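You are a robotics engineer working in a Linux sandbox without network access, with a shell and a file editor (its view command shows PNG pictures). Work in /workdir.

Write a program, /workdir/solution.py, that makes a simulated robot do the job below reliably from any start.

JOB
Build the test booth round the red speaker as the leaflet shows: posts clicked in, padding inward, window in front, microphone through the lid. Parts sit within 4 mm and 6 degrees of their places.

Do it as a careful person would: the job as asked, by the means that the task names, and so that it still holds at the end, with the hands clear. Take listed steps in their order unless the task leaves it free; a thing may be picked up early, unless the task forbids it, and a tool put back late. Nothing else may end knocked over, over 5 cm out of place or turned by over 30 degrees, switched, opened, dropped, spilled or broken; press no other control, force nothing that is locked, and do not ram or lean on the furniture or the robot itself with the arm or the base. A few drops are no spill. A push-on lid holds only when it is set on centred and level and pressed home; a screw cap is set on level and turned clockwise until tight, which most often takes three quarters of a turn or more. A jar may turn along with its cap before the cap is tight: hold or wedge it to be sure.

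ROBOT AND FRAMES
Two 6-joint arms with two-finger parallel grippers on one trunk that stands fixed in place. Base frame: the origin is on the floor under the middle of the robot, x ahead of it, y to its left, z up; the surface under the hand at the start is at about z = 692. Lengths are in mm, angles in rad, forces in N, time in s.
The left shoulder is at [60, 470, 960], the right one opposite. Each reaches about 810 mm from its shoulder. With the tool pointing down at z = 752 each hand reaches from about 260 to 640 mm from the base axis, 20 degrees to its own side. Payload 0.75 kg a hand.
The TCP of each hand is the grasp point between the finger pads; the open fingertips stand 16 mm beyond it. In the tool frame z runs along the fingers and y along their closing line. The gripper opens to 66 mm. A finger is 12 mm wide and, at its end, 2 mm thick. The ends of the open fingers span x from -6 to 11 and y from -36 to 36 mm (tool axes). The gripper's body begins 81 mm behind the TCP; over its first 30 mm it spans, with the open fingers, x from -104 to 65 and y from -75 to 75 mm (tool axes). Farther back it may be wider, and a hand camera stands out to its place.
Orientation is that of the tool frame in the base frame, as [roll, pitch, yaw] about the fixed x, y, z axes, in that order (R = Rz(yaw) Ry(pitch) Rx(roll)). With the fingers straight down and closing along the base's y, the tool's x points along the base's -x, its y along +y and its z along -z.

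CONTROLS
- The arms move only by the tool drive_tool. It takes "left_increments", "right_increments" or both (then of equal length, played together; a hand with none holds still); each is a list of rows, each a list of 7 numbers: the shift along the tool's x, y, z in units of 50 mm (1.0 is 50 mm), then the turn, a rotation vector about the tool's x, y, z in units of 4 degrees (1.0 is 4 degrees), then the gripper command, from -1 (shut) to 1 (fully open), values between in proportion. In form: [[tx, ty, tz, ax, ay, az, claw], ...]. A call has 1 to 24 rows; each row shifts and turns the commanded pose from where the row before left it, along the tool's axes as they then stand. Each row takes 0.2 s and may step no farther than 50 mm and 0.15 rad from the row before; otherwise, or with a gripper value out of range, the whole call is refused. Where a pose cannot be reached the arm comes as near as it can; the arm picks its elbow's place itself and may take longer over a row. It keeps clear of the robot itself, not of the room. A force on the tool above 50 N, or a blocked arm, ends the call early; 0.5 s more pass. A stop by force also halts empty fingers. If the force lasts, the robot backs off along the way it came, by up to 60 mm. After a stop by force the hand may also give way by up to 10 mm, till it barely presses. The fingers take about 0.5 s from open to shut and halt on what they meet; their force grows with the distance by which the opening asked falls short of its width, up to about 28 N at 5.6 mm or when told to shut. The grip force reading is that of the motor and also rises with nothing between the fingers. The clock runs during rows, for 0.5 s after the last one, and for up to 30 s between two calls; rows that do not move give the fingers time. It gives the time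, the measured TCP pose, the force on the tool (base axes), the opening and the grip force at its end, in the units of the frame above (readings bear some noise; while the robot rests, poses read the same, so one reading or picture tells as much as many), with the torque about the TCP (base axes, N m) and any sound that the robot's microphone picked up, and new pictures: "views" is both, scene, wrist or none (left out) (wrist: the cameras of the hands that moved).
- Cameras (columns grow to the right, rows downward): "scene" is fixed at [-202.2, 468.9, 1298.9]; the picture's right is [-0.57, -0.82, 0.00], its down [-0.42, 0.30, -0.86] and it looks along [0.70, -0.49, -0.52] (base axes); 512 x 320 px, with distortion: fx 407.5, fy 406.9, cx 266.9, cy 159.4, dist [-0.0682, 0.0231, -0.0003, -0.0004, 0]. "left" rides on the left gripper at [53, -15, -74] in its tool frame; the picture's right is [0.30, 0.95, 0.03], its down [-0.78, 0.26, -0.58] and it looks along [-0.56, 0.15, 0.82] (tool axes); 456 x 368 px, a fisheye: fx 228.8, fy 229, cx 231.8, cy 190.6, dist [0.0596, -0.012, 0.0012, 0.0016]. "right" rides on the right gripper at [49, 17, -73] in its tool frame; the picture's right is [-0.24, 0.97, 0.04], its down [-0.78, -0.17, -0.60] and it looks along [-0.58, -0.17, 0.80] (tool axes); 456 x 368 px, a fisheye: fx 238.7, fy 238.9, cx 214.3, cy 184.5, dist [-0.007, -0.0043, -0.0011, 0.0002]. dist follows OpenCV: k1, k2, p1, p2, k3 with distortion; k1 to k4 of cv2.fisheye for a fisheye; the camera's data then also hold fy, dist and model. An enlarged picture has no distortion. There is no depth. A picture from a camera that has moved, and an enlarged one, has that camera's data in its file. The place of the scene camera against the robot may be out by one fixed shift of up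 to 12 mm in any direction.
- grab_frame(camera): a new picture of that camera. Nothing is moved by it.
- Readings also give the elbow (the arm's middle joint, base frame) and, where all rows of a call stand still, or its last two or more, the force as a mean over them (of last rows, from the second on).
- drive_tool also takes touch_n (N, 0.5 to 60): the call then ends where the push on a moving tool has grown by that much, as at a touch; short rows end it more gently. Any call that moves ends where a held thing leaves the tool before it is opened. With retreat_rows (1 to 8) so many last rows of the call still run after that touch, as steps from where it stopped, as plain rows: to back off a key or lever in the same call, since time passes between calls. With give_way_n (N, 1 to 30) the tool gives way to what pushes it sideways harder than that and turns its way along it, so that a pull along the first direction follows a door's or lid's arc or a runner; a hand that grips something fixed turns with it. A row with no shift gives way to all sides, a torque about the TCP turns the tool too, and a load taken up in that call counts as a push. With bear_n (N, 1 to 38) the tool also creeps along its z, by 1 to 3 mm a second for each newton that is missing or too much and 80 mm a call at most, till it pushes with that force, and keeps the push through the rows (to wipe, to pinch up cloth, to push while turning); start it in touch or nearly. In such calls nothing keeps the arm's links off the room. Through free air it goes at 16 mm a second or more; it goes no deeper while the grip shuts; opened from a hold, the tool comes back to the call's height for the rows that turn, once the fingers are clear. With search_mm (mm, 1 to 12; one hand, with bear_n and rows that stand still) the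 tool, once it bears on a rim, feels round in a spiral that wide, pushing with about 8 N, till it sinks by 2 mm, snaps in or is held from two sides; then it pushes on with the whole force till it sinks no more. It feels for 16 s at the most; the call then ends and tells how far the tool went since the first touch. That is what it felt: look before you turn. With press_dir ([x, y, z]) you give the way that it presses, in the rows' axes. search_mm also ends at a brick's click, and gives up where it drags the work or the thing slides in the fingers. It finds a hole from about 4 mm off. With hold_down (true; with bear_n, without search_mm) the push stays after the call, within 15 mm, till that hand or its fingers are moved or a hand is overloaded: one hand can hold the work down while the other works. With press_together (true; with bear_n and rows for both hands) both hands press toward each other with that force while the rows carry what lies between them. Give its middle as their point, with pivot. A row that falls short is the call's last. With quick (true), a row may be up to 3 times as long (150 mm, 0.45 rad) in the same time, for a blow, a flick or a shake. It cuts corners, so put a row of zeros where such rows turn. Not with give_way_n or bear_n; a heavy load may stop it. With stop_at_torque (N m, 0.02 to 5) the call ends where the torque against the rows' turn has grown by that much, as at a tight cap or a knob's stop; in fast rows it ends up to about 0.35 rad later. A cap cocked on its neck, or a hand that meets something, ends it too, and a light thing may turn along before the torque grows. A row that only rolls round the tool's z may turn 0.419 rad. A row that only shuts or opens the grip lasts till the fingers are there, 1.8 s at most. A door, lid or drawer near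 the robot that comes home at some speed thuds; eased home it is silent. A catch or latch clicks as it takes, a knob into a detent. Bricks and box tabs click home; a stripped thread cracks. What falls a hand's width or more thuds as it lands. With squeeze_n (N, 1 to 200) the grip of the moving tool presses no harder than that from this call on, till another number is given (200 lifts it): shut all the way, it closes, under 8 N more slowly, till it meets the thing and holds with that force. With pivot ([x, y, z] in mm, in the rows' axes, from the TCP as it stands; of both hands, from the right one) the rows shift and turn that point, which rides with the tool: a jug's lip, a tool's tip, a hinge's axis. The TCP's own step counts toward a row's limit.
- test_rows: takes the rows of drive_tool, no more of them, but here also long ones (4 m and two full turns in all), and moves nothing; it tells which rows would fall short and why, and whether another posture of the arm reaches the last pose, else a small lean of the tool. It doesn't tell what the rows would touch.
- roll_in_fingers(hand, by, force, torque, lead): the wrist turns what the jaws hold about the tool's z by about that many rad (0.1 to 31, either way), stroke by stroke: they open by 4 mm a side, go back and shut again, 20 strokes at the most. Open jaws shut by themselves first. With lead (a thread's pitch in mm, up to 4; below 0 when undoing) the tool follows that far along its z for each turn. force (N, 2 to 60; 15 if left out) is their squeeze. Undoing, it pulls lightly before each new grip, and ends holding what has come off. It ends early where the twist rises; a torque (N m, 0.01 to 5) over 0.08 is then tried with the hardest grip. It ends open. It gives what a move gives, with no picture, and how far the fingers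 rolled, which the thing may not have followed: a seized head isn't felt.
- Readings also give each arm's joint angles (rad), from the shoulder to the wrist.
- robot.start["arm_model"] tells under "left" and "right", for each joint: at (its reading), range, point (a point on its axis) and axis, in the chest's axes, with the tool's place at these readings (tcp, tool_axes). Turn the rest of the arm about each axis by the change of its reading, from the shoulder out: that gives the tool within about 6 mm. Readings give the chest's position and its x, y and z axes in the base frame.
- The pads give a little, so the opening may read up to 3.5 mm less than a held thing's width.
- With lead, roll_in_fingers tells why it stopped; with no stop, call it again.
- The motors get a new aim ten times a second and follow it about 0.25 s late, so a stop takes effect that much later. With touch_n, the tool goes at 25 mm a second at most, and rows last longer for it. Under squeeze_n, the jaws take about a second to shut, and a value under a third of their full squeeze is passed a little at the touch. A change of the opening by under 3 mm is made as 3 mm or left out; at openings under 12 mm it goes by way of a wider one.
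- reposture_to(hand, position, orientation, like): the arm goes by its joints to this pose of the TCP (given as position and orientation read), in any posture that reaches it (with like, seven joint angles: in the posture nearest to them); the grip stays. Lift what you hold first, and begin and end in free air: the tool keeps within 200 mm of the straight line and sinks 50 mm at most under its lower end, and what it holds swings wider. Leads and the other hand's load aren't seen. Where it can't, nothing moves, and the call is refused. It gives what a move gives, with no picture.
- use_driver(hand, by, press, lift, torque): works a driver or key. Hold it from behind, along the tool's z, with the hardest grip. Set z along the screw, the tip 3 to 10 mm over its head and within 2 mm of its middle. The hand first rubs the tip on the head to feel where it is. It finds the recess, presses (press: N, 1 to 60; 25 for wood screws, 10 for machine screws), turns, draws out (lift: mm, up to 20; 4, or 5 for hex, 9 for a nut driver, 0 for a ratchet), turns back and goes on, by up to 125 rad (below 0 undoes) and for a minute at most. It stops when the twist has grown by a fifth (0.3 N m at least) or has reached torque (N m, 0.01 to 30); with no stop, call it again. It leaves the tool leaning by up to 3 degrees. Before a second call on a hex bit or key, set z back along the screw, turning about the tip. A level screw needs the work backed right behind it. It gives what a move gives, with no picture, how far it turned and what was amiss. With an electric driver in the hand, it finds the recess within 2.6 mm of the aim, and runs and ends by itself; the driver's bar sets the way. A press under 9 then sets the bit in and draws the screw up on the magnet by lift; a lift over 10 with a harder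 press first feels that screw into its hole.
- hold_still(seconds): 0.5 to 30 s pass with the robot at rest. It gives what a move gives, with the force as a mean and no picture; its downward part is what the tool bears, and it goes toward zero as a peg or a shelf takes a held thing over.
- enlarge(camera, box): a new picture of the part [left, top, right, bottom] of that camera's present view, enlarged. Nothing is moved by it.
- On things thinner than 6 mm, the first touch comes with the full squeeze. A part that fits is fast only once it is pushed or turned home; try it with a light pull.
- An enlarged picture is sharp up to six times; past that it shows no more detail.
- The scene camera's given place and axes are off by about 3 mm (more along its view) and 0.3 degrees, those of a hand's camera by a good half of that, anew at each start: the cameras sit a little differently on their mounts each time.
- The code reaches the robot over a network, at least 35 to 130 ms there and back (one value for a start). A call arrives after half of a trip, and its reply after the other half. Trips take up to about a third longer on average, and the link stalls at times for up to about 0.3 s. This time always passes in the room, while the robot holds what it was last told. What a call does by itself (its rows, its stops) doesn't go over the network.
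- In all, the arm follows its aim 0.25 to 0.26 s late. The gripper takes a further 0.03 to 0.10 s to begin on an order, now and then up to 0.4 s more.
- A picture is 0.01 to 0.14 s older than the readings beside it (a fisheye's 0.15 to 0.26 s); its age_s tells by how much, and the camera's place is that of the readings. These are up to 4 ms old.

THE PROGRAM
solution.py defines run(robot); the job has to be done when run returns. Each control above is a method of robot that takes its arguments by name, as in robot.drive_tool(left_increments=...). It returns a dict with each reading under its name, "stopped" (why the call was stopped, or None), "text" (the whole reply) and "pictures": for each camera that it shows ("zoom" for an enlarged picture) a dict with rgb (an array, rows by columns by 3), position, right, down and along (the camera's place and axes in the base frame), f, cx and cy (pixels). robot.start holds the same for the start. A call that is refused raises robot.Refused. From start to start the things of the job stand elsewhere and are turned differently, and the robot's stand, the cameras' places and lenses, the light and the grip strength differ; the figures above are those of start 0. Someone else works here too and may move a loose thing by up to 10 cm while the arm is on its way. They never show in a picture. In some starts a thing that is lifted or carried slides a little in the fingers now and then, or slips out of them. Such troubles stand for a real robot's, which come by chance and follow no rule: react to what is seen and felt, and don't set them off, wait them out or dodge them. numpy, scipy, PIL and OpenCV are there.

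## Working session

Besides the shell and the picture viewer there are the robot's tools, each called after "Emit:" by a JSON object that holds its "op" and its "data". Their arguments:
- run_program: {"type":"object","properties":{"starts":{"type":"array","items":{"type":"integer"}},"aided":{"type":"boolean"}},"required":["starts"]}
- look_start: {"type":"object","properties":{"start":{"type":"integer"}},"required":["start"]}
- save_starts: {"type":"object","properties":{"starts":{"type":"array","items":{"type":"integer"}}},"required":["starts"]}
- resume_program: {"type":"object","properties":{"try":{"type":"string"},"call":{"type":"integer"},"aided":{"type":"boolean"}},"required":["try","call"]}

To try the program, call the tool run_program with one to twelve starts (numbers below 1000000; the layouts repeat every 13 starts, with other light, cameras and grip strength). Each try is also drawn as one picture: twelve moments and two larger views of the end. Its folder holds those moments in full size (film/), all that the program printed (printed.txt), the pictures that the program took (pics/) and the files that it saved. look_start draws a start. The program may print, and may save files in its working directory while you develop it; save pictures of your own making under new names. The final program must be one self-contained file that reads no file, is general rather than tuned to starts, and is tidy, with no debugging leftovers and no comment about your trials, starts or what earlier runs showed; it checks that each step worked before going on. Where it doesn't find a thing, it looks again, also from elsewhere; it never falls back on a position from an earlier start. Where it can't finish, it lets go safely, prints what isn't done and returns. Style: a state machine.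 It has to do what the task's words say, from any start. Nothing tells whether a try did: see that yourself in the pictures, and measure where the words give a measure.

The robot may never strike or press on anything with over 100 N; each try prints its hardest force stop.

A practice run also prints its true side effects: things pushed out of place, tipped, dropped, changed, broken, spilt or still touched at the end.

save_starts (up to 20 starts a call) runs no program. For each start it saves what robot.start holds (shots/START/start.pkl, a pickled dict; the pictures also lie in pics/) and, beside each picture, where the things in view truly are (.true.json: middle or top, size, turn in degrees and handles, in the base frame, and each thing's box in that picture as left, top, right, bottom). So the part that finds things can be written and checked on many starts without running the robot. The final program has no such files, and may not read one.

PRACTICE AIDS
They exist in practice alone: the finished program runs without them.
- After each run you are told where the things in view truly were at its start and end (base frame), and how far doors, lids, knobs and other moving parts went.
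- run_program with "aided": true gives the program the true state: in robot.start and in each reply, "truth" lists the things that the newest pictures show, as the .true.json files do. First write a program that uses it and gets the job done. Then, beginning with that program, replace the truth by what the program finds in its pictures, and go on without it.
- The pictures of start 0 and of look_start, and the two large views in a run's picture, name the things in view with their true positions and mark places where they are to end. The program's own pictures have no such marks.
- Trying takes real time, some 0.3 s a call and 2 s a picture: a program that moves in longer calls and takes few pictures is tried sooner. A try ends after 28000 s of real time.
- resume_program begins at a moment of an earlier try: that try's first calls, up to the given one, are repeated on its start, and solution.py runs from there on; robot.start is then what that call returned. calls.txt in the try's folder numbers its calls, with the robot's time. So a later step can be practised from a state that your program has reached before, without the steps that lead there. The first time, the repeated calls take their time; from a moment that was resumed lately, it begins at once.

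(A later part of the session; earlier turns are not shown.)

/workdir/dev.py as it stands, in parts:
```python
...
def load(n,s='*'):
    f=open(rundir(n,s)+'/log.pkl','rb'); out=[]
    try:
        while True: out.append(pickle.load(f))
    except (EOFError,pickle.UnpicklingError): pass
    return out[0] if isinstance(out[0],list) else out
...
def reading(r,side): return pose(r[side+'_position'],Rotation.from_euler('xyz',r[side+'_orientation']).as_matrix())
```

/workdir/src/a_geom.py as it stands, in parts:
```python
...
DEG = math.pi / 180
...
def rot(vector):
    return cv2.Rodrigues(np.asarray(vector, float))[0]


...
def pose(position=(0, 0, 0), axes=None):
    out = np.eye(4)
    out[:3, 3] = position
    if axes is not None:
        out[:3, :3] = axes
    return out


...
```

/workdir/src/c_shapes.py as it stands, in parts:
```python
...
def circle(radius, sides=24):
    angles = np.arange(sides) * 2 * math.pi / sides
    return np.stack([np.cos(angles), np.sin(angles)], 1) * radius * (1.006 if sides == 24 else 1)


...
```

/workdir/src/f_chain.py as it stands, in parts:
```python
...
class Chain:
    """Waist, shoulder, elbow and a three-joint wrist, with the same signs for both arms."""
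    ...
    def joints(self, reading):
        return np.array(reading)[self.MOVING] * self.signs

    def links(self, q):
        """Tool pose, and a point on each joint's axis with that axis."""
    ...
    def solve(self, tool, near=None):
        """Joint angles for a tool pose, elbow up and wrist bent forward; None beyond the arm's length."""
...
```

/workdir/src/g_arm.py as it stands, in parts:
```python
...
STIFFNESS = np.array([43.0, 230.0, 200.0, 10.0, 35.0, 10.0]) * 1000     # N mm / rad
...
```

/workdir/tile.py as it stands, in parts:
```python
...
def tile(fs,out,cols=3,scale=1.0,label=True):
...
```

```bash
cd /workdir && cat exp/lib1.py exp/lib2.py exp/e8.py exp/plan_test.py dev.py build.py ed.py tile.py
```

```text
import pickle, time
np.set_printoptions(precision=2,suppress=True,linewidth=170)
class Log:
    def __init__(s,robot):
        s.r=robot; s.start=robot.start; s.Refused=robot.Refused; s.f=open('log.pkl','wb'); s.truth={}; s.put(('start',{},s.pack(robot.start))); s.n=0
    def put(s,x): pickle.dump(x,s.f); s.f.flush()
    def pack(s,r):
        r=dict(r); r['pictures']={c:dict(p,rgb=cv2.imencode('.png',p['rgb'])[1]) for c,p in r.get('pictures',{}).items()}
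        if 'truth' in r: s.last_truth=r['truth']
        return r
    def __getattr__(s,n):
        f=getattr(s.r,n)
        def g(**k):
            r=f(**k); s.n+=1; s.put((n,k,s.pack(r))); return r
        return g
    def note(s,name,v): s.put(('note',name,v))
def things(T,name): return [t for t in T if t['name']==name]
def run(robot): main(Log(robot))
def true_scale(T):
    g=lambda n:[t for t in T if t['name']==n][0]['size']
    s=(g('booth base')[0]+g('wall rack')[0]+g('wall rack')[1]+g('clear window')[0]+g('sample block')[0])/(190+240+280+120+90)
    h=(g('corner post')[2]+g('clear window')[2]+g('measuring microphone')[2]+g('red speaker')[2])/(115+100+96+48)
    return np.array([s,s,h])
def draw(fit,k=0,text=None):
    m=fit.marks[k]; a=sum(len(x.rows) for x in fit.marks[:k]); ok=fit.agreed[a:a+len(m.rows)]
    im=np.ascontiguousarray(m.picture.rgb[:,:,::-1].astype(np.uint8))
    for p,o in zip(m.in_picture()[0],ok):
        cv2.circle(im,tuple(np.round(p*16).astype(int)),13,(0,255,255) if o else (255,0,255),-1,cv2.LINE_AA,4)
    if text: cv2.putText(im,text,(3,im.shape[0]-8),0,0.45,(0,0,0),3); cv2.putText(im,text,(3,im.shape[0]-8),0,0.45,(255,255,255),1)
    return im
FITS=[0]
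_locate=Bench.locate
def locate(self,things,pictures,*a,**k):
    t=time.process_time(); before=things[0].world(); ok=_locate(self,things,pictures,*a,**k); f=self.fit; FITS[0]+=1
    sv=self.belief.saved(); f.set(f.state); D=inv(before)@things[0].world()
    nm=getattr(getattr(things[0],'kind',None),'name',getattr(things[0],'name','?'))
    txt='%s %.2f/%d chi %.0f'%(nm,f.match(),len(f.agreed),f.state@f.state)
    for i in range(len(f.marks)): cv2.imwrite('f%03d_%d.jpg'%(FITS[0],i),draw(f,i,txt))
    if not f.marks: cv2.imwrite('f%03d_0.jpg'%FITS[0],pictures[0].rgb[:,:,::-1].astype(np.uint8))
    self.belief.restore(sv)
    P('  fit',FITS[0],'ok' if ok else 'FAILED',txt,D[:3,3].round(1),(rotvec(D[:3,:3])/DEG).round(1),'%.2fs'%(time.process_time()-t))
    return ok
Bench.locate=locate
DBG=open('dbg.txt','w')
def P(*a): print(*a,file=DBG,flush=True)
def seed(b,T,rng):
    sc=true_scale(T); B=b.belief; parts=[]
    tb=things(T,'booth base')[0]; z0=tb['foot_top_z'][0]
    b.table.put(None,pose((0,0,z0)),(0,0,3,0,0,0))
    for t in T:
        n=t['name']; c=np.array(t['centre']); y=t['yaw']*DEG
        at=lambda yy=0: upright([c[0],c[1],0],y+yy); sp=(2,2,.5,.1,.1,1.5)
        if n=='booth base': o=b.base=Node(B,base_shape(),b.table,at(),(3,3,0,0,0,1),(0,0,BASE_HIGH)); o.name='base'
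        elif n=='wall rack': o=b.rack=Node(B,slab_shape(RACK_HIGH),b.table,at(np.pi/2),(3,3,0,0,0,1),(0,0,RACK_HIGH)); o.name='rack'
        elif n=='lid board': o=Node(B,slab_shape(BOARD_HIGH),b.table,at(np.pi/2),(3,3,0,0,0,1),(0,0,BOARD_HIGH))
        elif n=='test booth leaflet': o=Node(B,bulk_shape((4,230),0,305),b.table,at(np.pi/2)@pose((-100*sc[0],0,0),about_y(30*DEG)))
        else:
            K,z={'sample block':(BLOCK,7),'red speaker':(SPEAKER,7),'booth lid':(LID,7),'measuring microphone':(MICROPHONE,7),'corner post':(POST,26),'clear window':(WINDOW,3.6),'padded wall':(WALL,3.6)}[n]
            loc=at() if K is not WALL else at(np.pi)@pose([0,-6*sc[0]-1.7,0],rot(-X*t['tilt']*DEG))
            o=Part(B,K,b.table,loc,sp if K not in(WALL,WINDOW) else (2,2,.5,.7,.1,1.5),(0,0,z)); parts.append(o)
        b.things.append(o)
    return parts
def calibrate(b,arm,n=8):
    seen=[]
    for k in range(n):
        b.vantage(arm,outline(b.base)[1::2],(230,420),lambda q,e:min([norm((q-s)*(2,1.5,1.5,1,1,.7)) for s in seen],default=-abs(q[5])))
        seen.append(arm.hand.joints)
        b.locate([b.base],[arm.camera.close_up(outline(b.base),40 if k<2 else 12)])
        P(arm.side,arm.hand.offsets.local,arm.hand.offsets.spread(),arm.camera.node.spread(),b.belief.size.local[:2],b.belief.size.spread()[:2])
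    b.park(arm)
def err(arm,T):
    H=arm.hand.world(); return np.r_[H[:3,3]-T[:3,3],rotvec(H[:3,:3]@T[:3,:3].T)/DEG].round(1)
def fetch(b,part,hold):
    arm=hold.arm; giver=arm.other if arm.other.load is part else None
    arm.grip(opening_for(part,hold.grasp))
    goal=lambda back=0: part.world()@hold.tool@pose(-Z*back)
    b.reach(arm,goal(BACK)); P(' reach',err(arm,goal(BACK)))
    b.locate([part],[arm.camera.close_up(outline(part),14)],(1,4))
    arm.glide(goal()); P(' at',err(arm,goal()))
    b.locate([part],[arm.camera.close_up(outline(part),14)],(0.3,))
    for k in range(3):
        if norm(err(arm,goal())[:3])<1.3: break
        arm.glide(goal(),learn=.7); P(' at',err(arm,goal()))
    local=inv(arm.hand.world())@part.world()
    arm.grip(0); P(' width',arm.width,hold.grasp.width*part.scale[0],arm.reply[arm.side+'_grasp_force'],err(arm,goal()))
    ideal=inv(hold.tool); d=apply(local@hold.tool,[0,0,0])*[1,0,1]
    part.put(arm.hand,pose(d)@ideal,(1,.4,1,.5,1.5,.5),about=hold.tool); arm.load=part
    if giver:
        giver.load=None; giver.grip(opening_for(part,hold.grasp)); giver.glide(giver.hand.world()@pose(-Z*BACK),10)
    else:
        arm.glide(shifted(arm.hand.world(),Z*(part.kind.rise+8)),5)
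    P(' lifted',arm.width,arm.miss/DEG)
    b.locate([part],[arm.camera.close_up(outline(part),14)],(0.3,2,6))
def show(b,part,tag):
    arm=part.parent; o=[a for a in b.arms if a.hand is not arm][0]
    b.vantage(o,outline(part),(200,330),lambda q,e:-(e[2]-part.at()[2])/100)
    b.locate([part],[o.camera.close_up(outline(part),10)],(0.3,2))
def place(b,part,hold,pl,turn):
    arm=hold.arm; K=part.kind; tr=K.travel*part.scale[2]
    seat=lambda h=0: shifted(pl.world()@turn,Z*h)
    goal=lambda h: seat(h)@inv(part.local)
    def off():
        D=inv(seat())@part.world(); return np.r_[D[:3,3],rotvec(D[:3,:3])/DEG].round(2)
    b.reach(arm,goal(tr+HOVER))
    mouth=apply(seat(tr),part.shape.corners()[::2]*[1,1,0]*part.scale+[0,0,3])
    own=arm.camera.node.at()-mouth.mean(0)
    def liking(q,e):
        v=unit(e-mouth.mean(0)); return norm(np.cross(v,unit(own)))-abs(v[2]-.55)*2-norm(e-mouth.mean(0))/500
    b.vantage(arm.other,np.r_[mouth,outline(b.base)[1::2]],(220,400),liking)
    def look():
        pts=np.r_[outline(b.base),outline(part)]
        pics=[a.camera.close_up(pts) for a in (arm,arm.other)]
        b.locate([b.base]+[p for p in b.things if getattr(p,'place',None) and p.kind is POST],pics,(.5,3)); b.locate([part],pics,(.3,2,6)); P(' off',off(),'tr',round(tr,1),arm.force)
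    look(); arm.glide(goal(tr+5),3); look()
    for k in range(8):
        arm.glide(goal(tr+3),8,learn=.6); o=off()
        arm.glide(goal(tr-4.5),8,learn=0); P(' peck',o,off(),arm.force)
        if off()[2]<tr-1.8 or tr==0: break
        look()
    else: raise Setback('no entry')
    if tr>6: arm.glide(goal(-2),5,learn=0)
    P(' down',off(),arm.force,[l for l in arm.reply['text'].split('\n') if 'ound' in l])
    q=arm.hand.joints
    for F in np.arange(8,K.press+1,7.5):
        arm.follow([q]*2,[-Z*(F-3),-Z*F]); snd=[l for l in arm.reply['text'].split('\n') if not l.startswith(('left','right','chest','time'))]
        P(' press',F,off(),arm.force,snd,arm.width)
        if snd: P([k for k in arm.reply if not k.startswith(('left','right'))]); break
    arm.follow([arm.hand.joints]); look()
    W=part.world(); arm.load=None; arm.grip(hold.grasp.width*part.scale[0]+9)
    part.put(b.base,upright([0,0,0],pl.yaw)@turn,(.6,.6,1,.5,.5,1.5),pl.seat); part.place=pl; pl.part=part
    arm.glide(arm.hand.world()@pose(-Z*BACK),8)
    b.locate([b.base,part],[a.camera.close_up(np.r_[outline(b.base),outline(part)]) for a in (arm,arm.other)],(1,3)); P(' final',off())
def main(robot):
    T=[t for t in LAY.values() if any(np.abs(np.subtract(things(t,u['name'])[0]['centre'],u['centre'])[:2]).max()<1 for u in robot.start['truth'] if u['name']=='booth base')][0]
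    b=Bench(robot); parts=seed(b,T,None); P(true_scale(T)*100-100)
    for a in b.arms: a.reset_aim()
    for a in b.arms: b.park(a)
    for a in b.arms: calibrate(b,a)
    for pl in booth_places(b.base):
        best=None; t=time.process_time()
        for part in sorted([p for p in parts if p.kind is pl.kind and p.place is None],key=lambda p:p.at()[0])[:1]:
            planner=Planner(b.arms,b.things,part,pl); r=planner.plan()
        P('==',pl.kind.name,pl.seat,'%.1fs'%(time.process_time()-t),'call',robot.n,r and (round(r[0],1),[(h.arm.side,h.grasp.point,h.grasp.axes[:,2]) for h in r[1].chain()]))
        if not r: continue
        for h in r[1].chain():
            if h.before: b.reach(h.before.arm,h.meeting@inv(part.local))
            fetch(b,part,h)
            b.park(h.arm.other)
        place(b,part,h,pl,planner.placing(h.arm,h.grasp,h.tool)[1])
        b.park(h.arm.other); b.park(h.arm)
import sys; sys.path.insert(0,'/workdir')
from dev import *
os.chdir('/tmp')
exec(open('/workdir/exp/lib1.py').read()); exec(open('/workdir/exp/lib2.py').read()); exec(open('/workdir/exp/laydata.py').read())
class R: pass
for k in map(int,sys.argv[1:]):
    robot=R(); robot.start=pickle.load(open(f'/workdir/shots/{k}/start.pkl','rb'))
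    b=Bench(robot); parts=seed(b,LAY[k],None); b.belief.size.local[:2]=true_scale(LAY[k])[1:]*100-100; out=[]; t=time.time()
    for pl in booth_places(b.base):
        part=sorted([p for p in parts if p.kind is pl.kind and p.place is None],key=lambda p:p.at()[0])[0]
        r=Planner(b.arms,b.things,part,pl).plan()
        out.append(pl.kind.name.split()[-1][:3]+':'+('NONE' if not r else '%.1f'%r[0]+''.join('%s%d'%(h.arm.side[0].upper(),round(np.arctan2(-h.grasp.axes[2,0],-h.grasp.axes[2,2])/DEG)) for h in r[1].chain())))
        part.put(b.base,upright([0,0,0],pl.yaw),(0,)*6,pl.seat); part.place=pl
    print(k,'%.0fs'%(time.time()-t),*out)
import pickle,sys,glob,time,json,os
for _f in sorted(glob.glob('/workdir/src/[a-y]_*.py')): exec(compile(open(_f).read(),_f,'exec'))
from tile import tile
np.set_printoptions(precision=2,suppress=True,linewidth=170)
def rundir(n,s='*'): return glob.glob('/workdir/runs/%03d_start%s'%(int(n),s))[0]
def load(n,s='*'):
    f=open(rundir(n,s)+'/log.pkl','rb'); out=[]
    try:
        while True: out.append(pickle.load(f))
    except (EOFError,pickle.UnpicklingError): pass
    return out[0] if isinstance(out[0],list) else out
def truth_of(log):
    T={}
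    for n,k,r in log:
        if n!='note':
            for t in r.get('truth',[]): T[t['name'],tuple(t['centre'])]=t
    return list(T.values())
def true_scale(T):
    g=lambda n:[t for t in T if t['name']==n][0]['size']
    s=(g('booth base')[0]+g('wall rack')[0]+g('wall rack')[1]+g('clear window')[0]+g('sample block')[0])/(190+240+280+120+90)
    h=(g('corner post')[2]+g('clear window')[2]+g('measuring microphone')[2]+g('red speaker')[2])/(115+100+96+48)
    return np.array([s,s,h])

def unpack(p): return Picture(dict(p,rgb=cv2.imdecode(p['rgb'],1)))
def reading(r,side): return pose(r[side+'_position'],Rotation.from_euler('xyz',r[side+'_orientation']).as_matrix())
import sys,glob
src=''.join(open(f).read().rstrip('\n')+'\n' for f in sorted(glob.glob('/workdir/src/[a-z]_*.py')))
for f in sys.argv[1:]: src+='\n\n'+open(f).read()
open('/workdir/solution.py','w').write(src); compile(src,'s','exec'); print(len(src.splitlines()),'lines')
import glob
def sub(f,*pairs):
    f=(glob.glob('/workdir/src/'+f+'_*.py') or ['/workdir/'+f])[0]; s=open(f).read()
    for a,b in zip(pairs[::2],pairs[1::2]):
        assert s.count(a)==1,(f,s.count(a),a[:80]); s=s.replace(a,b)
    open(f,'w').write(s)
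import sys,cv2,numpy as np
def tile(fs,out,cols=3,scale=1.0,label=True):
    ims=[cv2.imread(f) if isinstance(f,str) else f for f in fs]
    if scale!=1: ims=[cv2.resize(i,None,fx=scale,fy=scale,interpolation=cv2.INTER_CUBIC if scale>1 else cv2.INTER_AREA) for i in ims]
    h=max(i.shape[0] for i in ims); w=max(i.shape[1] for i in ims)
    rows=(len(ims)+cols-1)//cols
    o=np.zeros((rows*h,cols*w,3),np.uint8)
    for k,i in enumerate(ims):
        o[k//cols*h:k//cols*h+i.shape[0],k%cols*w:k%cols*w+i.shape[1]]=i
        if label and isinstance(fs[k],str):
            cv2.putText(o,fs[k].split('/')[-1][:-4],(k%cols*w+3,k//cols*h+12),0,0.42,(0,255,255),1)
    cv2.imwrite(out,o)
if __name__=='__main__':
    tile(sys.argv[4:],sys.argv[1],int(sys.argv[2]),float(sys.argv[3]))
```

```bash
cd /workdir && ls runs/011_start9 | head -20; tail -62 runs/011_start9/dbg.txt | cut -c1-170; echo; tail -14 runs/011_start0/dbg.txt | cut -c1-200
```

```text
calls.txt
dbg.txt
f001_0.jpg
f002_0.jpg
f003_0.jpg
f004_0.jpg
f005_0.jpg
f006_0.jpg
f007_0.jpg
f008_0.jpg
f009_0.jpg
f010_0.jpg
f011_0.jpg
f012_0.jpg
f013_0.jpg
f014_0.jpg
f015_0.jpg
f016_0.jpg
f017_0.jpg
f018_0.jpg
  fit 44 ok base 0.97/224 chi 2 [-0.1  0.  -0. ] [-0.  0. -0.] 0.04s
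  fit 45 ok post 0.89/122 chi 1 [ 0.  -0.1  0.1] [ 0. -0. -0.] 0.04s
 off [-0.79  1.18 18.28  0.   -0.19  0.17] tr 12.2 [-0.2  0.   2.1]
 peck [-0.37  1.15 16.03  0.09 -0.34  0.27] [-0.11  0.21  8.39  0.13  0.08 -0.  ] [0.1 1.1 2.8]
 down [0.02 1.07 1.48 0.27 0.03 0.01] [0.1 1.1 5.4] []
 press 8.0 [-0.45  0.19  1.7   0.04  0.21 -0.01] [0.3 1.6 2.9] [] 17.7
 press 15.5 [-0.11  0.61  0.13  0.08 -0.05  0.3 ] [4.3 4.8 6.9] ['heard: snap'] 17.7
['stopped', 'text', 'time', 'chest position', 'chest axes', 'heard', 'truth', 'pictures']
  fit 46 ok base 0.99/217 chi 2 [0.2 0.1 0. ] [-0. -0.  0.] 0.04s
  fit 47 ok post 0.85/113 chi 0 [ 0.  -0.2  0.1] [-0.1 -0.  -0. ] 0.04s
 off [-0.06  0.06  0.41 -0.16 -0.11  0.26] tr 12.2 [-4.9 -2.6 -2.3]
  fit 48 ok base 0.93/409 chi 2 [-0.3  0.   0. ] [ 0.  -0.  -0.1] 0.05s
 final [-0.03  0.01  0.46 -0.18  0.04  0.06]
== post [ 66.1 -66.1   0. ] 0.2s call 146 (0.0, [('right', array([ 0.,  0., 72.]), array([ 0.,  0., -1.]))])
 reach [-1.5  0.8  1.   0.   0.1 -0.1]
  fit 49 ok post 0.89/265 chi 2 [-1.3 -0.3 -0. ] [ 0.  -0.1  0.2] 0.13s
 at [ 2.   0.   1.1  0.4 -0.1  0.1]
  fit 50 ok post 0.95/234 chi 3 [ 0.2 -0.1 -0.1] [ 0. -0. -0.] 0.03s
 at [ 1.5 -0.9 -0.7  0.1 -0.   0. ]
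 at [ 1.5 -0.9 -0.7  0.1 -0.  -0.1]
 at [ 0.6 -2.  -0.7 -0.3  0.3 -0.1]
 width 17.7 18.405297076857384 28.5 [ 0.6 -1.8 -0.7 -0.3  0.1 -0.1]
 lifted 17.7 [-0.04 -0.67  0.41  0.24 -0.3  -0.24]
  fit 51 ok post 0.86/169 chi 5 [ 0.9 -0.1  0.3] [-0.  -0.9  0.6] 0.03s
  fit 52 ok base 0.90/331 chi 1 [-0. -0.  0.] [ 0. -0.  0.] 0.05s
  fit 53 ok post 0.93/123 chi 2 [ 0.1 -0.2  0.3] [0.  0.  0.2] 0.04s
 off [-2.35 -2.96 25.92 -0.    0.03 -0.06] tr 12.1 [ 6.8  8.  -3.1]
  fit 54 ok base 0.89/336 chi 1 [ 0.1 -0.1 -0. ] [-0. -0. -0.] 0.05s
  fit 55 ok post 0.96/106 chi 2 [0.  0.3 0.3] [0.1 0.  0.1] 0.04s
 off [-2.84 -1.98 19.37  0.14  0.37 -0.02] tr 12.1 [0.8 1.1 1.5]
 peck [-1.28 -1.02 15.86  0.01  0.29 -0.35] [-0.23 -1.13 12.1  -0.1   0.   -0.04] [-2.9 -2.   9.7]
  fit 56 ok base 0.88/329 chi 0 [-0.2  0.  -0. ] [ 0. -0. -0.] 0.05s
  fit 57 ok post 0.98/107 chi 0 [ 0.  -0.1  0. ] [-0.1  0.   0. ] 0.04s
 off [-0.04 -1.85 12.17 -0.28  0.    0.04] tr 12.1 [-2.9 -2.   9.7]
 peck [ 0.65 -0.88 14.03 -0.13 -0.42  0.25] [-1.73  1.39 12.31  0.29  0.14  0.17] [1.2 0.4 7.4]
  fit 58 ok base 0.89/325 chi 0 [ 0. -0. -0.] [-0.  0.  0.] 0.05s
  fit 59 ok post 0.94/114 chi 1 [ 0.1 -0.1  0.1] [-0.1  0.   0.1] 0.03s
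 off [-1.59  1.15 12.22  0.15  0.07  0.25] tr 12.1 [1.2 0.4 7.4]
 peck [-0.31  1.58 13.9   0.21 -0.18  0.28] [-1.47  1.48 12.33  0.35  0.41  0.04] [ 2.4  2.8 10.2]
  fit 60 ok base 0.87/325 chi 0 [ 0.  0. -0.] [-0. -0. -0.] 0.05s
  fit 61 ok post 0.96/114 chi 0 [0. 0. 0.] [-0. -0.  0.] 0.04s
 off [-1.5   1.08 12.22  0.28  0.39  0.09] tr 12.1 [ 2.4  2.8 10.2]
 peck [ 2.27 -1.27 13.84 -0.39 -0.55  0.04] [-0.81  0.87 11.48  0.22  0.41 -0.01] [-1.2 -1.1  5.8]
  fit 62 ok base 0.89/328 chi 1 [ 0. -0.  0.] [-0.  0.  0.] 0.05s
  fit 63 ok post 0.96/112 chi 0 [ 0.  -0.1 -0. ] [-0. -0.  0.] 0.04s
 off [-0.56  0.5  11.13  0.17  0.34  0.02] tr 12.1 [-1.2 -1.1  5.8]
 peck [ 1.51  0.73 14.25  0.09 -0.22  0.09] [-1.67  2.32 12.37  0.59  0.75 -0.07] [-0.4 -0.5  4.8]
  fit 64 ok base 0.87/326 chi 0 [ 0.  -0.1 -0. ] [0. 0. 0.] 0.05s
  fit 65 ok post 0.97/115 chi 0 [0.1 0.1 0.1] [-0. -0.  0.] 0.04s
 off [-1.71  2.01 12.26  0.54  0.7  -0.11] tr 12.1 [-0.4 -0.5  4.8]
 peck [ 0.53 -0.05 15.02  0.04  0.17 -0.27] [-1.66  1.19 12.39  0.28  0.56 -0.11] [-1.4 -1.   7.6]
  fit 66 ok base 0.87/328 chi 0 [-0.  0. -0.] [ 0.  0. -0.] 0.05s
  fit 67 ok post 0.96/114 chi 0 [-0.  0. -0.] [-0.  0.  0.] 0.04s
 off [-1.62  0.81 12.23  0.26  0.53 -0.03] tr 12.1 [-1.4 -1.   7.6]
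 peck [-0.51 -0.09 14.56  0.13  0.03 -0.11] [-3.02  1.43 12.42  0.47  0.63  0.28] [1.6 0.7 4.6]
  fit 68 ok base 0.87/328 chi 1 [-0.1  0.1 -0. ] [0. 0. 0.] 0.05s
  fit 69 ok post 0.96/114 chi 0 [-0.  -0.1 -0.1] [-0.  0.  0.] 0.04s
 off [-3.04  0.9  12.25  0.35  0.61  0.21] tr 12.1 [1.6 0.7 4.6]
 peck [-0.67 -1.44 15.04 -0.22  0.06  0.01] [-2.57  2.1  12.4   0.59  0.54  0.2 ] [3.  1.9 5.3]
  fit 70 ok base 0.87/326 chi 0 [ 0. -0. -0.] [ 0.  0. -0.] 0.05s
  fit 71 ok post 0.96/113 chi 0 [-0.  0.  0.] [-0.  0.  0.] 0.04s
 off [-2.5   1.89 12.24  0.57  0.55  0.28] tr 12.1 [3.  1.9 5.3]

  fit 125 ok base 0.87/407 chi 4 [ 0.1 -0.   0. ] [-0. -0. -0.] 0.07s
  fit 126 ok padded wall 0.73/22 chi 2 [-0.4  0.  -0.3] [ 0.   0.3 -0. ] 0.08s
 off [ 3.29 -1.62 -0.3  -1.51 -1.03 -0.72] tr 97.3 [ 3.6 -2.3 -4.4]
  fit 127 ok base 0.90/151 chi 3 [-0.  -0.  -0.1] [ 0.   0.  -0.1] 0.05s
 final [ 0.1   0.18 -1.22 -0.21  0.11  0.1 ]
== window [ -0.  -66.1  -0. ] 0.5s call 404 (0.1, [('left', array([ 0.,  0., 92.]), array([ 0.17,  0.  , -0.98]))])
 reach [ 3.6 -3.   0.3 -0.6 -0.3  0. ]
  fit 128 ok window 0.70/99 chi 8 [ 0.8  4.4 -0.1] [1.1 0.  1.2] 0.06s
 at [-1.6 -1.7 -0.7  0.2  0.3  0.3]
  fit 129 ok window 0.79/56 chi 1 [ 0.  -0.1  0.1] [ 0.1  0.  -0.1] 0.05s
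 at [-1.  -0.3 -1.3 -0.   0.4  0.2]
 at [-0.5 -0.2 -2.3 -0.2  0.2 -0. ]
 at [-0.8  0.2 -2.2 -0.   0.2 -0. ]
 width 3.7 4.282262742741188 28.2 [-0.1  0.7 -1.8  0.1  0.1 -0.3]
```

View /workdir/runs/011_start0/film.png

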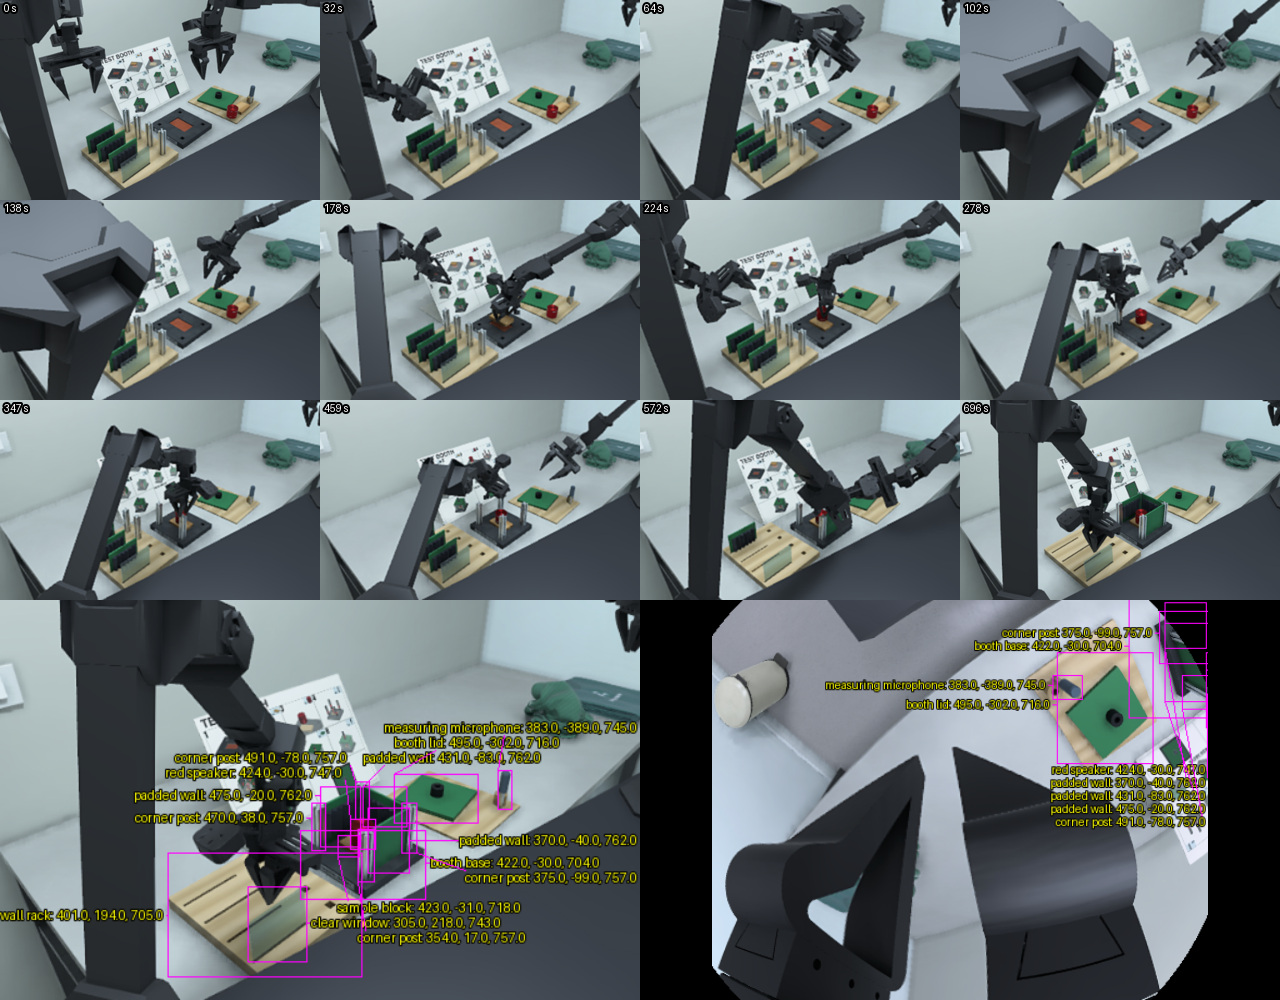

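```bash
cd /workdir && cat exp/sync.py; cat > exp/joints.py <<'E'
import sys; sys.path.insert(0,'/workdir')
from dev import *
def track(run,start):
    log=load(run,start); S=log[0][2]; out={'left':[],'right':[]}
    ch={s:Chain(S['arm_model'][s],pose(S['chest position'],np.array(S['chest axes']).T)) for s in out}
    aim={s:reading(S,s) for s in out}; n=0
    for name,k,r in log[1:]:
        if name=='note': continue
        n+=1
        for s in out:
            if name=='reposture_to' and k['hand']==s: aim[s]=pose(k['position'],Rotation.from_euler('xyz',k['orientation']).as_matrix())
            if name=='drive_tool' and s+'_increments' in k:
                cs=[]; q0=ch[s].joints(r[s+'_joint angles'])
                for row in k[s+'_increments']:
                    aim[s]=aim[s]@pose(np.array(row[:3])*50,rot(np.array(row[3:6])*4*DEG)); cs.append(ch[s].solve(aim[s],q0))
                out[s].append(dict(n=n,c=cs,q=ch[s].solve(reading(r,s),q0),qj=q0,F=np.array(r[s+'_force']),M=np.array(r[s+'_torque']),t=r['time'],rows=k[s+'_increments'],stop=r['stopped'],w=r[s+'_width']))
    return out,ch
if __name__=='__main__':
    o,ch=track(sys.argv[1],sys.argv[2]); s=sys.argv[3]; prev=None
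    for e in o[s]:
        if prev is not None and int(sys.argv[4])<=e['n']<=int(sys.argv[5]):
            T,P,A=ch[s].links(e['q']); tau=(np.cross(A,T[:3,3]-P)@e['F'])/1000+A@e['M']
            print(e['n'],len(e['c']),'dq',(e['q']-prev['q'])/DEG,'c-q',(e['c'][-1]-e['q'])/DEG,'tau/K',tau*1000/STIFFNESS/DEG)
        prev=e
E
python3 exp/joints.py 11 9 right 146 230
```

```text
import sys; sys.path.insert(0,'/workdir')
from dev import *
log=load(sys.argv[1],sys.argv[2]); s0=log[0][2]; aim={}; n=0
CH={s:Chain(s0['arm_model'][s],pose(s0['chest position'],np.array(s0['chest axes']).T)) for s in('left','right')}
for name,k,r in log[1:]:
    if name=='note': continue
    n+=1
    if name=='reposture_to': aim[k['hand']]=pose(k['position'],Rotation.from_euler('xyz',k['orientation']).as_matrix())
    if name=='drive_tool':
        s='left' if 'left_increments' in k else 'right'; room=9
        for w in np.array(k[s+'_increments']):
            aim[s]=aim[s]@pose(w[:3]*50,rot(w[3:6]*4*DEG)); room=min(room,CH[s].room(CH[s].solve(aim[s])))
        T=reading(r,s)
        if int(sys.argv[3])<=n<=int(sys.argv[4]): print(n,s[0],len(k[s+'_increments']),(T[:3,3]-aim[s][:3,3]).round(),(rotvec(T[:3,:3]@aim[s][:3,:3].T)/DEG).round(1),CH[s].joints(r[s+'_joint angles']),round(room,2),[l[:150] for l in r['text'].split('\n') if not l.startswith(('left','right','chest','time'))])
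146 24 dq [ -50.72  -68.83   44.67    0.27   21.4  -133.42] c-q [-0.52 -0.31 -0.4   0.05  0.17 -0.69] tau/K [ 0.26 -0.04 -0.58  2.19 -1.97  0.52]
147 2 dq [ 0.01  0.02  0.06  0.03  0.12 -0.33] c-q [-0.52 -0.32 -0.46  0.03  0.04 -0.37] tau/K [ 0.06 -0.05 -0.29  1.38 -1.01  0.69]
148 19 dq [ 70.99  64.65 -38.51   0.08 -23.84  38.64] c-q [-0.19 -0.32 -1.23  0.03 -0.02 -0.04] tau/K [-0.21  0.24  0.91 -1.08  3.52 -0.36]
150 9 dq [-0.59  3.68  2.69  0.16 -6.88 -1.09] c-q [-0.41 -0.27 -0.36  0.05  0.34 -0.1 ] tau/K [ 0.04 -0.43 -0.46  0.3  -0.75 -0.29]
152 2 dq [ 0.03  0.21  0.04 -0.11 -0.03  0.13] c-q [-0.25 -0.36 -0.64  0.06  0.43  0.11] tau/K [ 0.07 -0.27  0.04  0.1   0.88 -0.51]
153 2 dq [ 0.   -0.01  0.01 -0.   -0.01  0.12] c-q [-0.1  -0.39 -0.69  0.03  0.58  0.19] tau/K [-0.25 -0.26 -0.26 -0.14 -0.35 -0.13]
154 2 dq [-0.    0.06 -0.1   0.04  0.53  0.01] c-q [ 0.06 -0.48 -0.65 -0.05  0.2   0.3 ] tau/K [ 0.25 -0.15  0.29 -0.18  1.53 -0.23]
155 2 dq [ 0.09 -0.07  0.12 -0.22 -0.2   0.17] c-q [-0.03 -0.41 -0.77  0.17  0.4   0.13] tau/K [ 0.07  0.    0.2   0.02  0.99 -0.4 ]
156 9 dq [ 0.03 -2.7  -2.21 -0.25  5.48  0.25] c-q [-0.11 -2.28 -0.92  0.03  0.24  0.05] tau/K [ 0.33  0.74  0.5   0.    0.07 -0.37]
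158 24 dq [  -7.65   -8.46   17.26    0.87  -10.09 -142.74] c-q [-0.51 -2.03 -0.03  0.06  0.19 -0.81] tau/K [ 0.83  0.04 -0.74  1.9  -3.09  0.24]
159 5 dq [ -1.02  -1.28   2.49   0.01  -1.35 -19.98] c-q [-0.6  -1.92 -0.12  0.17  0.15 -0.65] tau/K [-0.14  0.11 -0.78  0.88 -3.19  0.67]
163 5 dq [-0.15  0.61  0.45  0.2  -1.33 -0.13] c-q [-0.55 -0.49 -0.24 -0.06  0.25 -0.31] tau/K [ 0.19 -0.18 -0.22  0.14 -0.27 -0.24]
166 2 dq [-0.22  0.37  0.2   0.12 -0.46 -0.05] c-q [-0.46 -0.45 -0.38 -0.14  0.43 -0.36] tau/K [ 0.21 -0.24 -0.3   0.53 -0.47  0.2 ]
167 2 dq [-0.02  0.48  0.01 -0.08 -0.19 -0.29] c-q [-0.49  0.   -0.21 -0.16 -0.35 -0.35] tau/K [ 0.35 -0.87 -0.23  1.65  1.64  0.3 ]
170 2 dq [ 0.07 -0.06 -0.34 -0.41  0.69  0.12] c-q [-0.43 -1.83 -0.91 -0.11  0.2  -0.03] tau/K [ 0.19  0.55  0.54 -0.39  0.63 -0.16]
171 2 dq [-0.05  0.19  0.08 -0.02 -0.97  0.03] c-q [-0.45 -0.3   0.24  0.03 -0.4  -0.11] tau/K [-0.26 -0.79 -0.57 -0.09  0.04 -0.21]
174 2 dq [-0.   -0.15 -0.07 -0.26  0.44  0.05] c-q [-0.26 -2.06 -0.65  0.09  0.36  0.03] tau/K [ 0.1   0.45  0.06 -0.15 -0.98 -0.1 ]
175 2 dq [-0.04 -0.09  0.54  0.28 -1.01  0.04] c-q [-0.22 -0.29  0.04  0.03  0.03 -0.02] tau/K [ 0.35 -1.19 -1.05  0.44 -0.82 -0.63]
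178 2 dq [-0.02 -0.03 -0.3   0.05  1.52  0.02] c-q [-0.22 -2.15 -0.71 -0.03 -0.2   0.07] tau/K [ 0.15  0.73  0.63 -0.66  0.53 -0.33]
179 2 dq [-0.03  0.03  0.52  0.08 -1.68 -0.05] c-q [-0.15 -0.44 -0.07 -0.09 -0.2   0.1 ] tau/K [ 0.19 -0.56 -0.21 -0.54  0.65 -0.61]
182 2 dq [ 0.   -0.22 -0.29 -0.36  1.03  0.15] c-q [-0.13 -2.12 -0.84  0.21  0.05  0.06] tau/K [-0.11  0.67  0.51 -1.12  0.22 -0.51]
183 2 dq [-0.02 -0.02  0.5   0.19 -1.56  0.03] c-q [-0.06 -0.27 -0.31  0.18  0.28 -0.  ] tau/K [-0.03 -0.49 -0.26 -0.23  0.25 -0.05]
186 2 dq [ 0.05 -0.23 -0.2   0.13  1.17  0.16] c-q [-0.   -1.93 -1.14  0.04  0.36 -0.1 ] tau/K [-0.53  0.58  0.4  -1.85 -0.02 -0.51]
187 2 dq [ 0.01  0.35 -0.    0.06 -0.8  -0.18] c-q [ 0.04 -0.3  -0.25 -0.04  0.01 -0.06] tau/K [ 0.06 -0.71 -0.28  1.03  0.96  0.6 ]
190 2 dq [ 0.17 -0.15 -0.25 -0.26  0.89  0.37] c-q [-0.11 -2.04 -1.05  0.18  0.43 -0.32] tau/K [-0.62  0.62  0.5  -1.44  0.38 -0.24]
191 2 dq [-0.02  0.2   0.17  0.1  -1.05 -0.48] c-q [-0.14 -0.39 -0.16  0.17  0.25 -0.06] tau/K [-0.46 -0.53 -0.46 -0.29 -0.34  0.39]
194 2 dq [-0.02 -0.26 -0.2   0.21  1.32  0.11] c-q [-0.14 -2.04 -1.02 -0.13  0.28 -0.12] tau/K [ 0.38  0.47  0.32 -0.24 -0.03 -0.24]
195 2 dq [ 0.    0.24  0.21 -0.47 -1.3   0.08] c-q [-0.18 -0.42 -0.13  0.19  0.19 -0.18] tau/K [-0.46 -0.66 -0.7  -0.75 -0.9   0.04]
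```

```bash
cd /workdir && cat > exp/moves.py <<'E'
import sys; sys.path.insert(0,'/workdir')
from dev import *
log=load(sys.argv[1],sys.argv[2]); n=0; last={}
for name,k,r in log:
    if name=='note': continue
    if name!='start': n+=1
    for t in r.get('truth',[]):
        if t['name'] in sys.argv[3:]:
            v=np.r_[t['centre'],t['yaw']]
            if t['name'] not in last or np.abs(v-last[t['name']][0]).max()>0.6: print(last.get(t['name'],(0,0))[1],'..',n,t['name'],v); last[t['name']]=[v,n]
            elif name in('enlarge','grab_frame'): last[t['name']][1]=n
E
python3 exp/moves.py 11 0 'wall rack' 'booth base'; grep '^==' runs/011_start0/dbg.txt | cut -c1-220; tail -5 runs/011_start0/calls.txt | cut -c1-400; python3 - <<'E'
import sys; sys.path.insert(0,'/workdir')
from dev import *
log=load(11,0); print(log[-1][2]['text'])
E
```

```text
0 .. 0 booth base [ 424.  -31.  704. -170.]
0 .. 0 wall rack [400. 205. 705. -78.]
211 .. 218 booth base [ 423.  -30.  704. -170.]
305 .. 311 booth base [ 422.  -30.  704. -170.]
326 .. 328 wall rack [401. 200. 705. -78.]
328 .. 329 wall rack [401. 200. 705. -77.]
371 .. 372 wall rack [401. 199. 705. -78.]
373 .. 374 wall rack [402. 198. 705. -78.]
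374 .. 376 wall rack [402. 197. 705. -78.]
376 .. 377 wall rack [404. 196. 705. -78.]
377 .. 378 wall rack [401. 194. 705. -77.]
== sample block [ 0.  0. -5.] 0.1s call 53 (2.3, [('right', array([0.  , 0.  , 9.57]), array([ 0.34,  0.  , -0.94]))])
== speaker [0.  0.  9.5] 0.4s call 89 (0.1, [('right', array([ 0.,  0., 32.]), array([ 0.17,  0.  , -0.98]))])
== post [-66.1 -66.1   0. ] 0.3s call 118 (0.1, [('left', array([ 0.,  0., 72.]), array([ 0.17,  0.  , -0.98]))])
== post [ 66.1 -66.1   0. ] 0.3s call 156 (0.0, [('left', array([ 0.,  0., 72.]), array([ 0.,  0., -1.]))])
== post [66.1 66.1  0. ] 0.2s call 194 (0.4, [('left', array([ 0.,  0., 72.]), array([ 0.34,  0.  , -0.94]))])
== post [-66.1  66.1   0. ] 0.2s call 228 (3.0, [('left', array([ 0.,  0., 88.]), array([ 0.64,  0.  , -0.77]))])
== padded wall [66.1 -0.  -0. ] 0.5s call 285 (0.1, [('left', array([ 0.,  0., 92.]), array([ 0.17,  0.  , -0.98]))])
== padded wall [ 0.  66.1 -0. ] 0.6s call 320 (4.9, [('left', array([50.,  0., 92.]), array([-0.87,  0.  , -0.5 ])), ('right', array([-18.,   0.,  92.]), array([ 0.,  0., -1.]))])
== padded wall [-66.1   0.   -0. ] 0.4s call 368 (0.4, [('left', array([ 0.,  0., 92.]), array([-0.5 ,  0.  , -0.87]))])
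== window [ -0.  -66.1  -0. ] 0.5s call 404 (0.1, [('left', array([ 0.,  0., 92.]), array([ 0.17,  0.  , -0.98]))])
411 691.4 s drive_tool
412 692.3 s drive_tool
413 693.3 s drive_tool
414 694.5 s drive_tool
415 696.4 s drive_tool
time: 696.4
left_position: [301.8, 226.9, 815.1]
left_orientation: [-3.133, 0.154, -1.377]
left_force: [-0.2, 0.3, 0.5]
left_torque: [0.02, 0.06, -0.02]
left_width: 0.0
left_grasp_force: 20.0
left_joint angles: [0.838, 0.335, 0.0, 2.018, -0.108, 0.918, 2.672]
left_elbow: [163.0, 354.9, 1224.1]
right_position: [264.1, -532.6, 1072.9]
right_orientation: [3.134, 0.028, 2.817]
right_force: [0.7, 0.5, -0.5]
right_torque: [-0.03, -0.05, -0.02]
right_width: 13.4
right_grasp_force: 0.0
right_joint angles: [-0.302, -0.499, 0.0, 2.0, 0.005, 1.613, 0.023]
right_elbow: [-27.1, -443.3, 1252.0]
left joints allow a turn about the tool's z of: [5.585, -0.349]
chest position: [-0.2, 0.0, 960.0]
chest axes: [[1.0, 0.0, 0.0], [0.0, 1.0, 0.0], [0.0, 0.0, 1.0]]
stopped in row 5 (left hand): the held thing left the tool; the commanded pose is now the measured one
```

```bash
cd /workdir && for f in e4 e5 e6 e7; do echo "--$f"; cut -c1-200 exp/$f.py | head -32; done; for d in runs/*; do echo $d $(wc -l < $d/calls.txt); done | tr '\n' ' '
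```

```text
--e4
def main(robot):
    st=robot.start
    chest=pose(st['chest position'],np.array(st['chest axes']).T)
    A=Arm0(robot,'right'); ch=Chain(st['arm_model']['right'],chest)
    def sq(qs,tag=None):
        A.send([ch.tool(q) for q in qs],**({'views':'wrist'} if tag else {}))
        if tag: robot.note('tag',tag)
    for ci,P in enumerate([pose([400,-300,900],tool_axes(0,0)),pose([480,-40,830],tool_axes(60*DEG,20*DEG))]):
        A.go(P); q0=ch.solve(P)
        sg=np.array([1,1,-1,1,1,1])*DEG
        sq([q0-1.5*sg,q0-3*sg],'A')
        for i in range(30): sq([q0+(-3+.1*(i+1))*sg],'A')
        sq([q0])
        for a,n in ((2,1),(2,3),(2,8),(2,20),(4,3),(4,8),(2,3),(2,3)):
            for d in (1,-1):
                sq([q0-a*d*sg*k for k in (.5,1,1)]+[q0-a*d*sg*(1-(i+1)/n) for i in range(n)],'B%d,%d,%d'%(a,n,d))
        sq([q0]*10,'wait')
        dd=np.array([.27,.7,.6,.5,.4,.5])*sg
        for d in (1,-1):
            sq([q0+dd*d*(-1)**(i//2)*(2.2-2.2*i/23) for i in range(24)],'C2')
        for d in (1,-1):
            sq([q0+dd*d*(-1)**(i)*(4-4*i/23) for i in range(24)],'C1')
    A.grip(0)
    A.go(pose([370,-31,760],tool_axes(60*DEG,0)),views='wrist'); robot.note('tag','above')
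    r=A.go(shifted(A.cmd,[0,0,-50]),step=5,touch_n=8,views='wrist'); robot.note('tag','touch'); print(r['stopped'])
    A.send([A.cmd]*3,views='wrist'); robot.note('tag','zero')
    A.go(shifted(A.cmd,[0,0,50]),views='wrist'); robot.note('tag','up')
    A.go(shifted(A.cmd,[0,0,-30]),views='wrist'); robot.note('tag','down')
    for i in range(16):
        r=A.go(shifted(A.cmd,[0,0,-5]),views='wrist'); robot.note('tag','press')
        if r['right_force'][2]>32 or r['stopped']: break
    A.go(shifted(A.cmd,[0,0,70]),views='wrist'); robot.note('tag','up')
--e5
def main(robot):
    st=robot.start
    chest=pose(st['chest position'],np.array(st['chest axes']).T)
    A=Arm0(robot,'right'); ch=Chain(st['arm_model']['right'],chest)
    def sp(Ps,tag=None,**k):
        A.send(Ps,**({'views':'wrist'} if tag else {}),**k)
        if tag: robot.note('tag',tag)
    P=pose([460,-170,850],tool_axes(36.87*DEG,0))
    A.go(P); q0=ch.solve(P)
    for i in range(10): sp([P],'Z1')
    for i in range(4): sp([P]*10,'Z10')
    for j in range(6):
        e=np.eye(6)[j]*DEG
        for i in range(16): sp([ch.tool(q0+e*.15*(i+1))],'J%d'%j)
        q0=q0+e*2.4
    P=A.cmd
    for i in range(24): sp([shifted(P,[0,0,-1.*(i+1)])],'D')
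--e6
def main(robot):
    st=robot.start
    chest=pose(st['chest position'],np.array(st['chest axes']).T)
    A=Arm0(robot,'right'); ch=Chain(st['arm_model']['right'],chest)
    def sp(Ps,tag=None,**k):
        A.send(Ps+Ps[-1:]); robot.enlarge(camera='right',box=[60,0,300,240])
        if tag: robot.note('tag',tag)
    P=pose([400,-61,820],tool_axes(50.26*DEG,0))
    A.go(P); q0=ch.solve(P)
    for j in (0,1,3,4):
        e=np.eye(6)[j]*DEG
        for i in range(20): q0=q0+e*.15*(1 if i<8 else -1); sp([ch.tool(q0)],'J%d'%j)
    P=A.cmd
    for i in range(20): sp([shifted(P,[0,0,-1.*(i+1)])],'D')
--e7
def main(robot):
    B=Belief(); L,R=Arm(robot,'left',B),Arm(robot,'right',B); L.other,R.other=R,L
    rng=np.random.default_rng(1)
    def go(A,q,tag,stride=36):
        q0=A.goal; A.follow(joint_line(A.chain,A.goal,np.array(q,float),stride),learn=0); robot.note(tag,dict(side=A.side,q0=q0,goal=A.goal,aim=A.aim,q=A.hand.read,way=A.way))
    for A,s in ((L,1),(R,-1)):
        t=time.time(); A.reset_aim(); print(A.side,'reset',(A.goal-A.hand.read)/DEG,time.time()-t)
        go(A,[s*.3,-.5,2,0,1.6,0],'park'); print(A.miss/DEG)
    # hand pictures
    TL=pose([330,130,1050],tool_axes(-90*DEG,35*DEG)); go(L,L.joints_for(TL),'x')
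    for i,(hd,op) in enumerate(((90,66),(0,66),(0,5),(45,20))):
        T=pose([330,-150,960],tool_axes(hd*DEG,0)); go(R,R.joints_for(T),'x'); R.grip(op)
        for j,(c,h) in enumerate((((0,0,-110),130),((0,0,-35),55))):
            p=L.camera.close_up(apply(T,c)+np.array([[h,0,h],[-h,0,-h]])); cv2.imwrite('hand%d%d.png'%(i,j),p.rgb[:,:,::-1]); robot.note('hand',(R.reading,op))
    go(L,[.3,-.5,2,0,1.6,0],'park')
    A=R; home=A.joints_for(pose([400,-200,1020],tool_axes(40*DEG,15*DEG)))
    for k in range(60):
        while True:
            q=A.joints_for(pose([rng.uniform(280,500),rng.uniform(-500,100),rng.uniform(980,1080)],tool_axes(rng.uniform(-40,120)*DEG,rng.uniform(0,45)*DEG)))
            if A.chain.room(q)>0.02: break
        go(A,q,'rand')
        go(A,A.joints_for(shifted(A.tool_at(q),[0,0,-25])),'down',5)
        if k%6==0:
            go(A,home+5*DEG,'x'); go(A,home,'home'); print(k,A.miss/DEG)
    A.reset_aim()
    for k in range(3): go(A,home+5*DEG,'x'); go(A,home,'home'); print(k,A.miss/DEG)
runs/002_start6 8 runs/003_start0 85 runs/004_start0 77 runs/005_start10 108 runs/005_start12 109 runs/005_start3 117 runs/005_start6 114 runs/006_start0 125 runs/006_start13 125 runs/007_start0 135 runs/008_start0 201 runs/009_start2 175 runs/009_start3 175 runs/010_start9 167 runs/011_start0 415 runs/011_start9 197 
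```

```bash
cd /workdir && python3 -c "import matplotlib; print(matplotlib.__version__)"; cat > exp/p1.py <<'E'
import sys; sys.path.insert(0,'/workdir'); sys.path.insert(0,'/workdir/exp')
from joints import *
def plot(series,out,cols=2,W=560,H=190):
    ims=[]
    for name,ys in series:
        im=np.full((H,W,3),255,np.uint8); lo=min(np.min(y) for y in ys); hi=max(np.max(y) for y in ys)+1e-6
        for y,c in zip(ys,[(200,0,0),(0,0,220),(0,150,0)]):
            p=np.c_[10+np.arange(len(y))*(W-20)/max(len(y)-1,1),H-8-(np.array(y)-lo)/(hi-lo)*(H-26)].astype(np.int32)
            cv2.polylines(im,[p],False,c,1,cv2.LINE_AA)
            for a in p: cv2.circle(im,tuple(int(v) for v in a),2,c,-1)
        cv2.putText(im,'%s  %.2f..%.2f'%(name,lo,hi),(5,13),0,.45,(0,0,0),1); cv2.rectangle(im,(0,0),(W-1,H-1),(0,0,0)); ims.append(im)
    tile(ims,out,cols)
if __name__=='__main__':
    o,ch=track(sys.argv[1],sys.argv[2]); E=[e for e in o[sys.argv[3]] if int(sys.argv[4])<=e['n']<=int(sys.argv[5])]
    plot([('j%d'%j,[[e['c'][-1][j]/DEG for e in E],[e['qj'][j]/DEG for e in E]]) for j in range(6)],'/workdir/v/a.png')
E
rm -f v/a.png; python3 exp/p1.py 6 0 right 2 32
```

```text
Traceback (most recent call last):
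  File "<string>", line 1, in <module>
    import matplotlib; print(matplotlib.__version__)
    ^^^^^^^^^^^^^^^^^
ModuleNotFoundError: No module named 'matplotlib'
```

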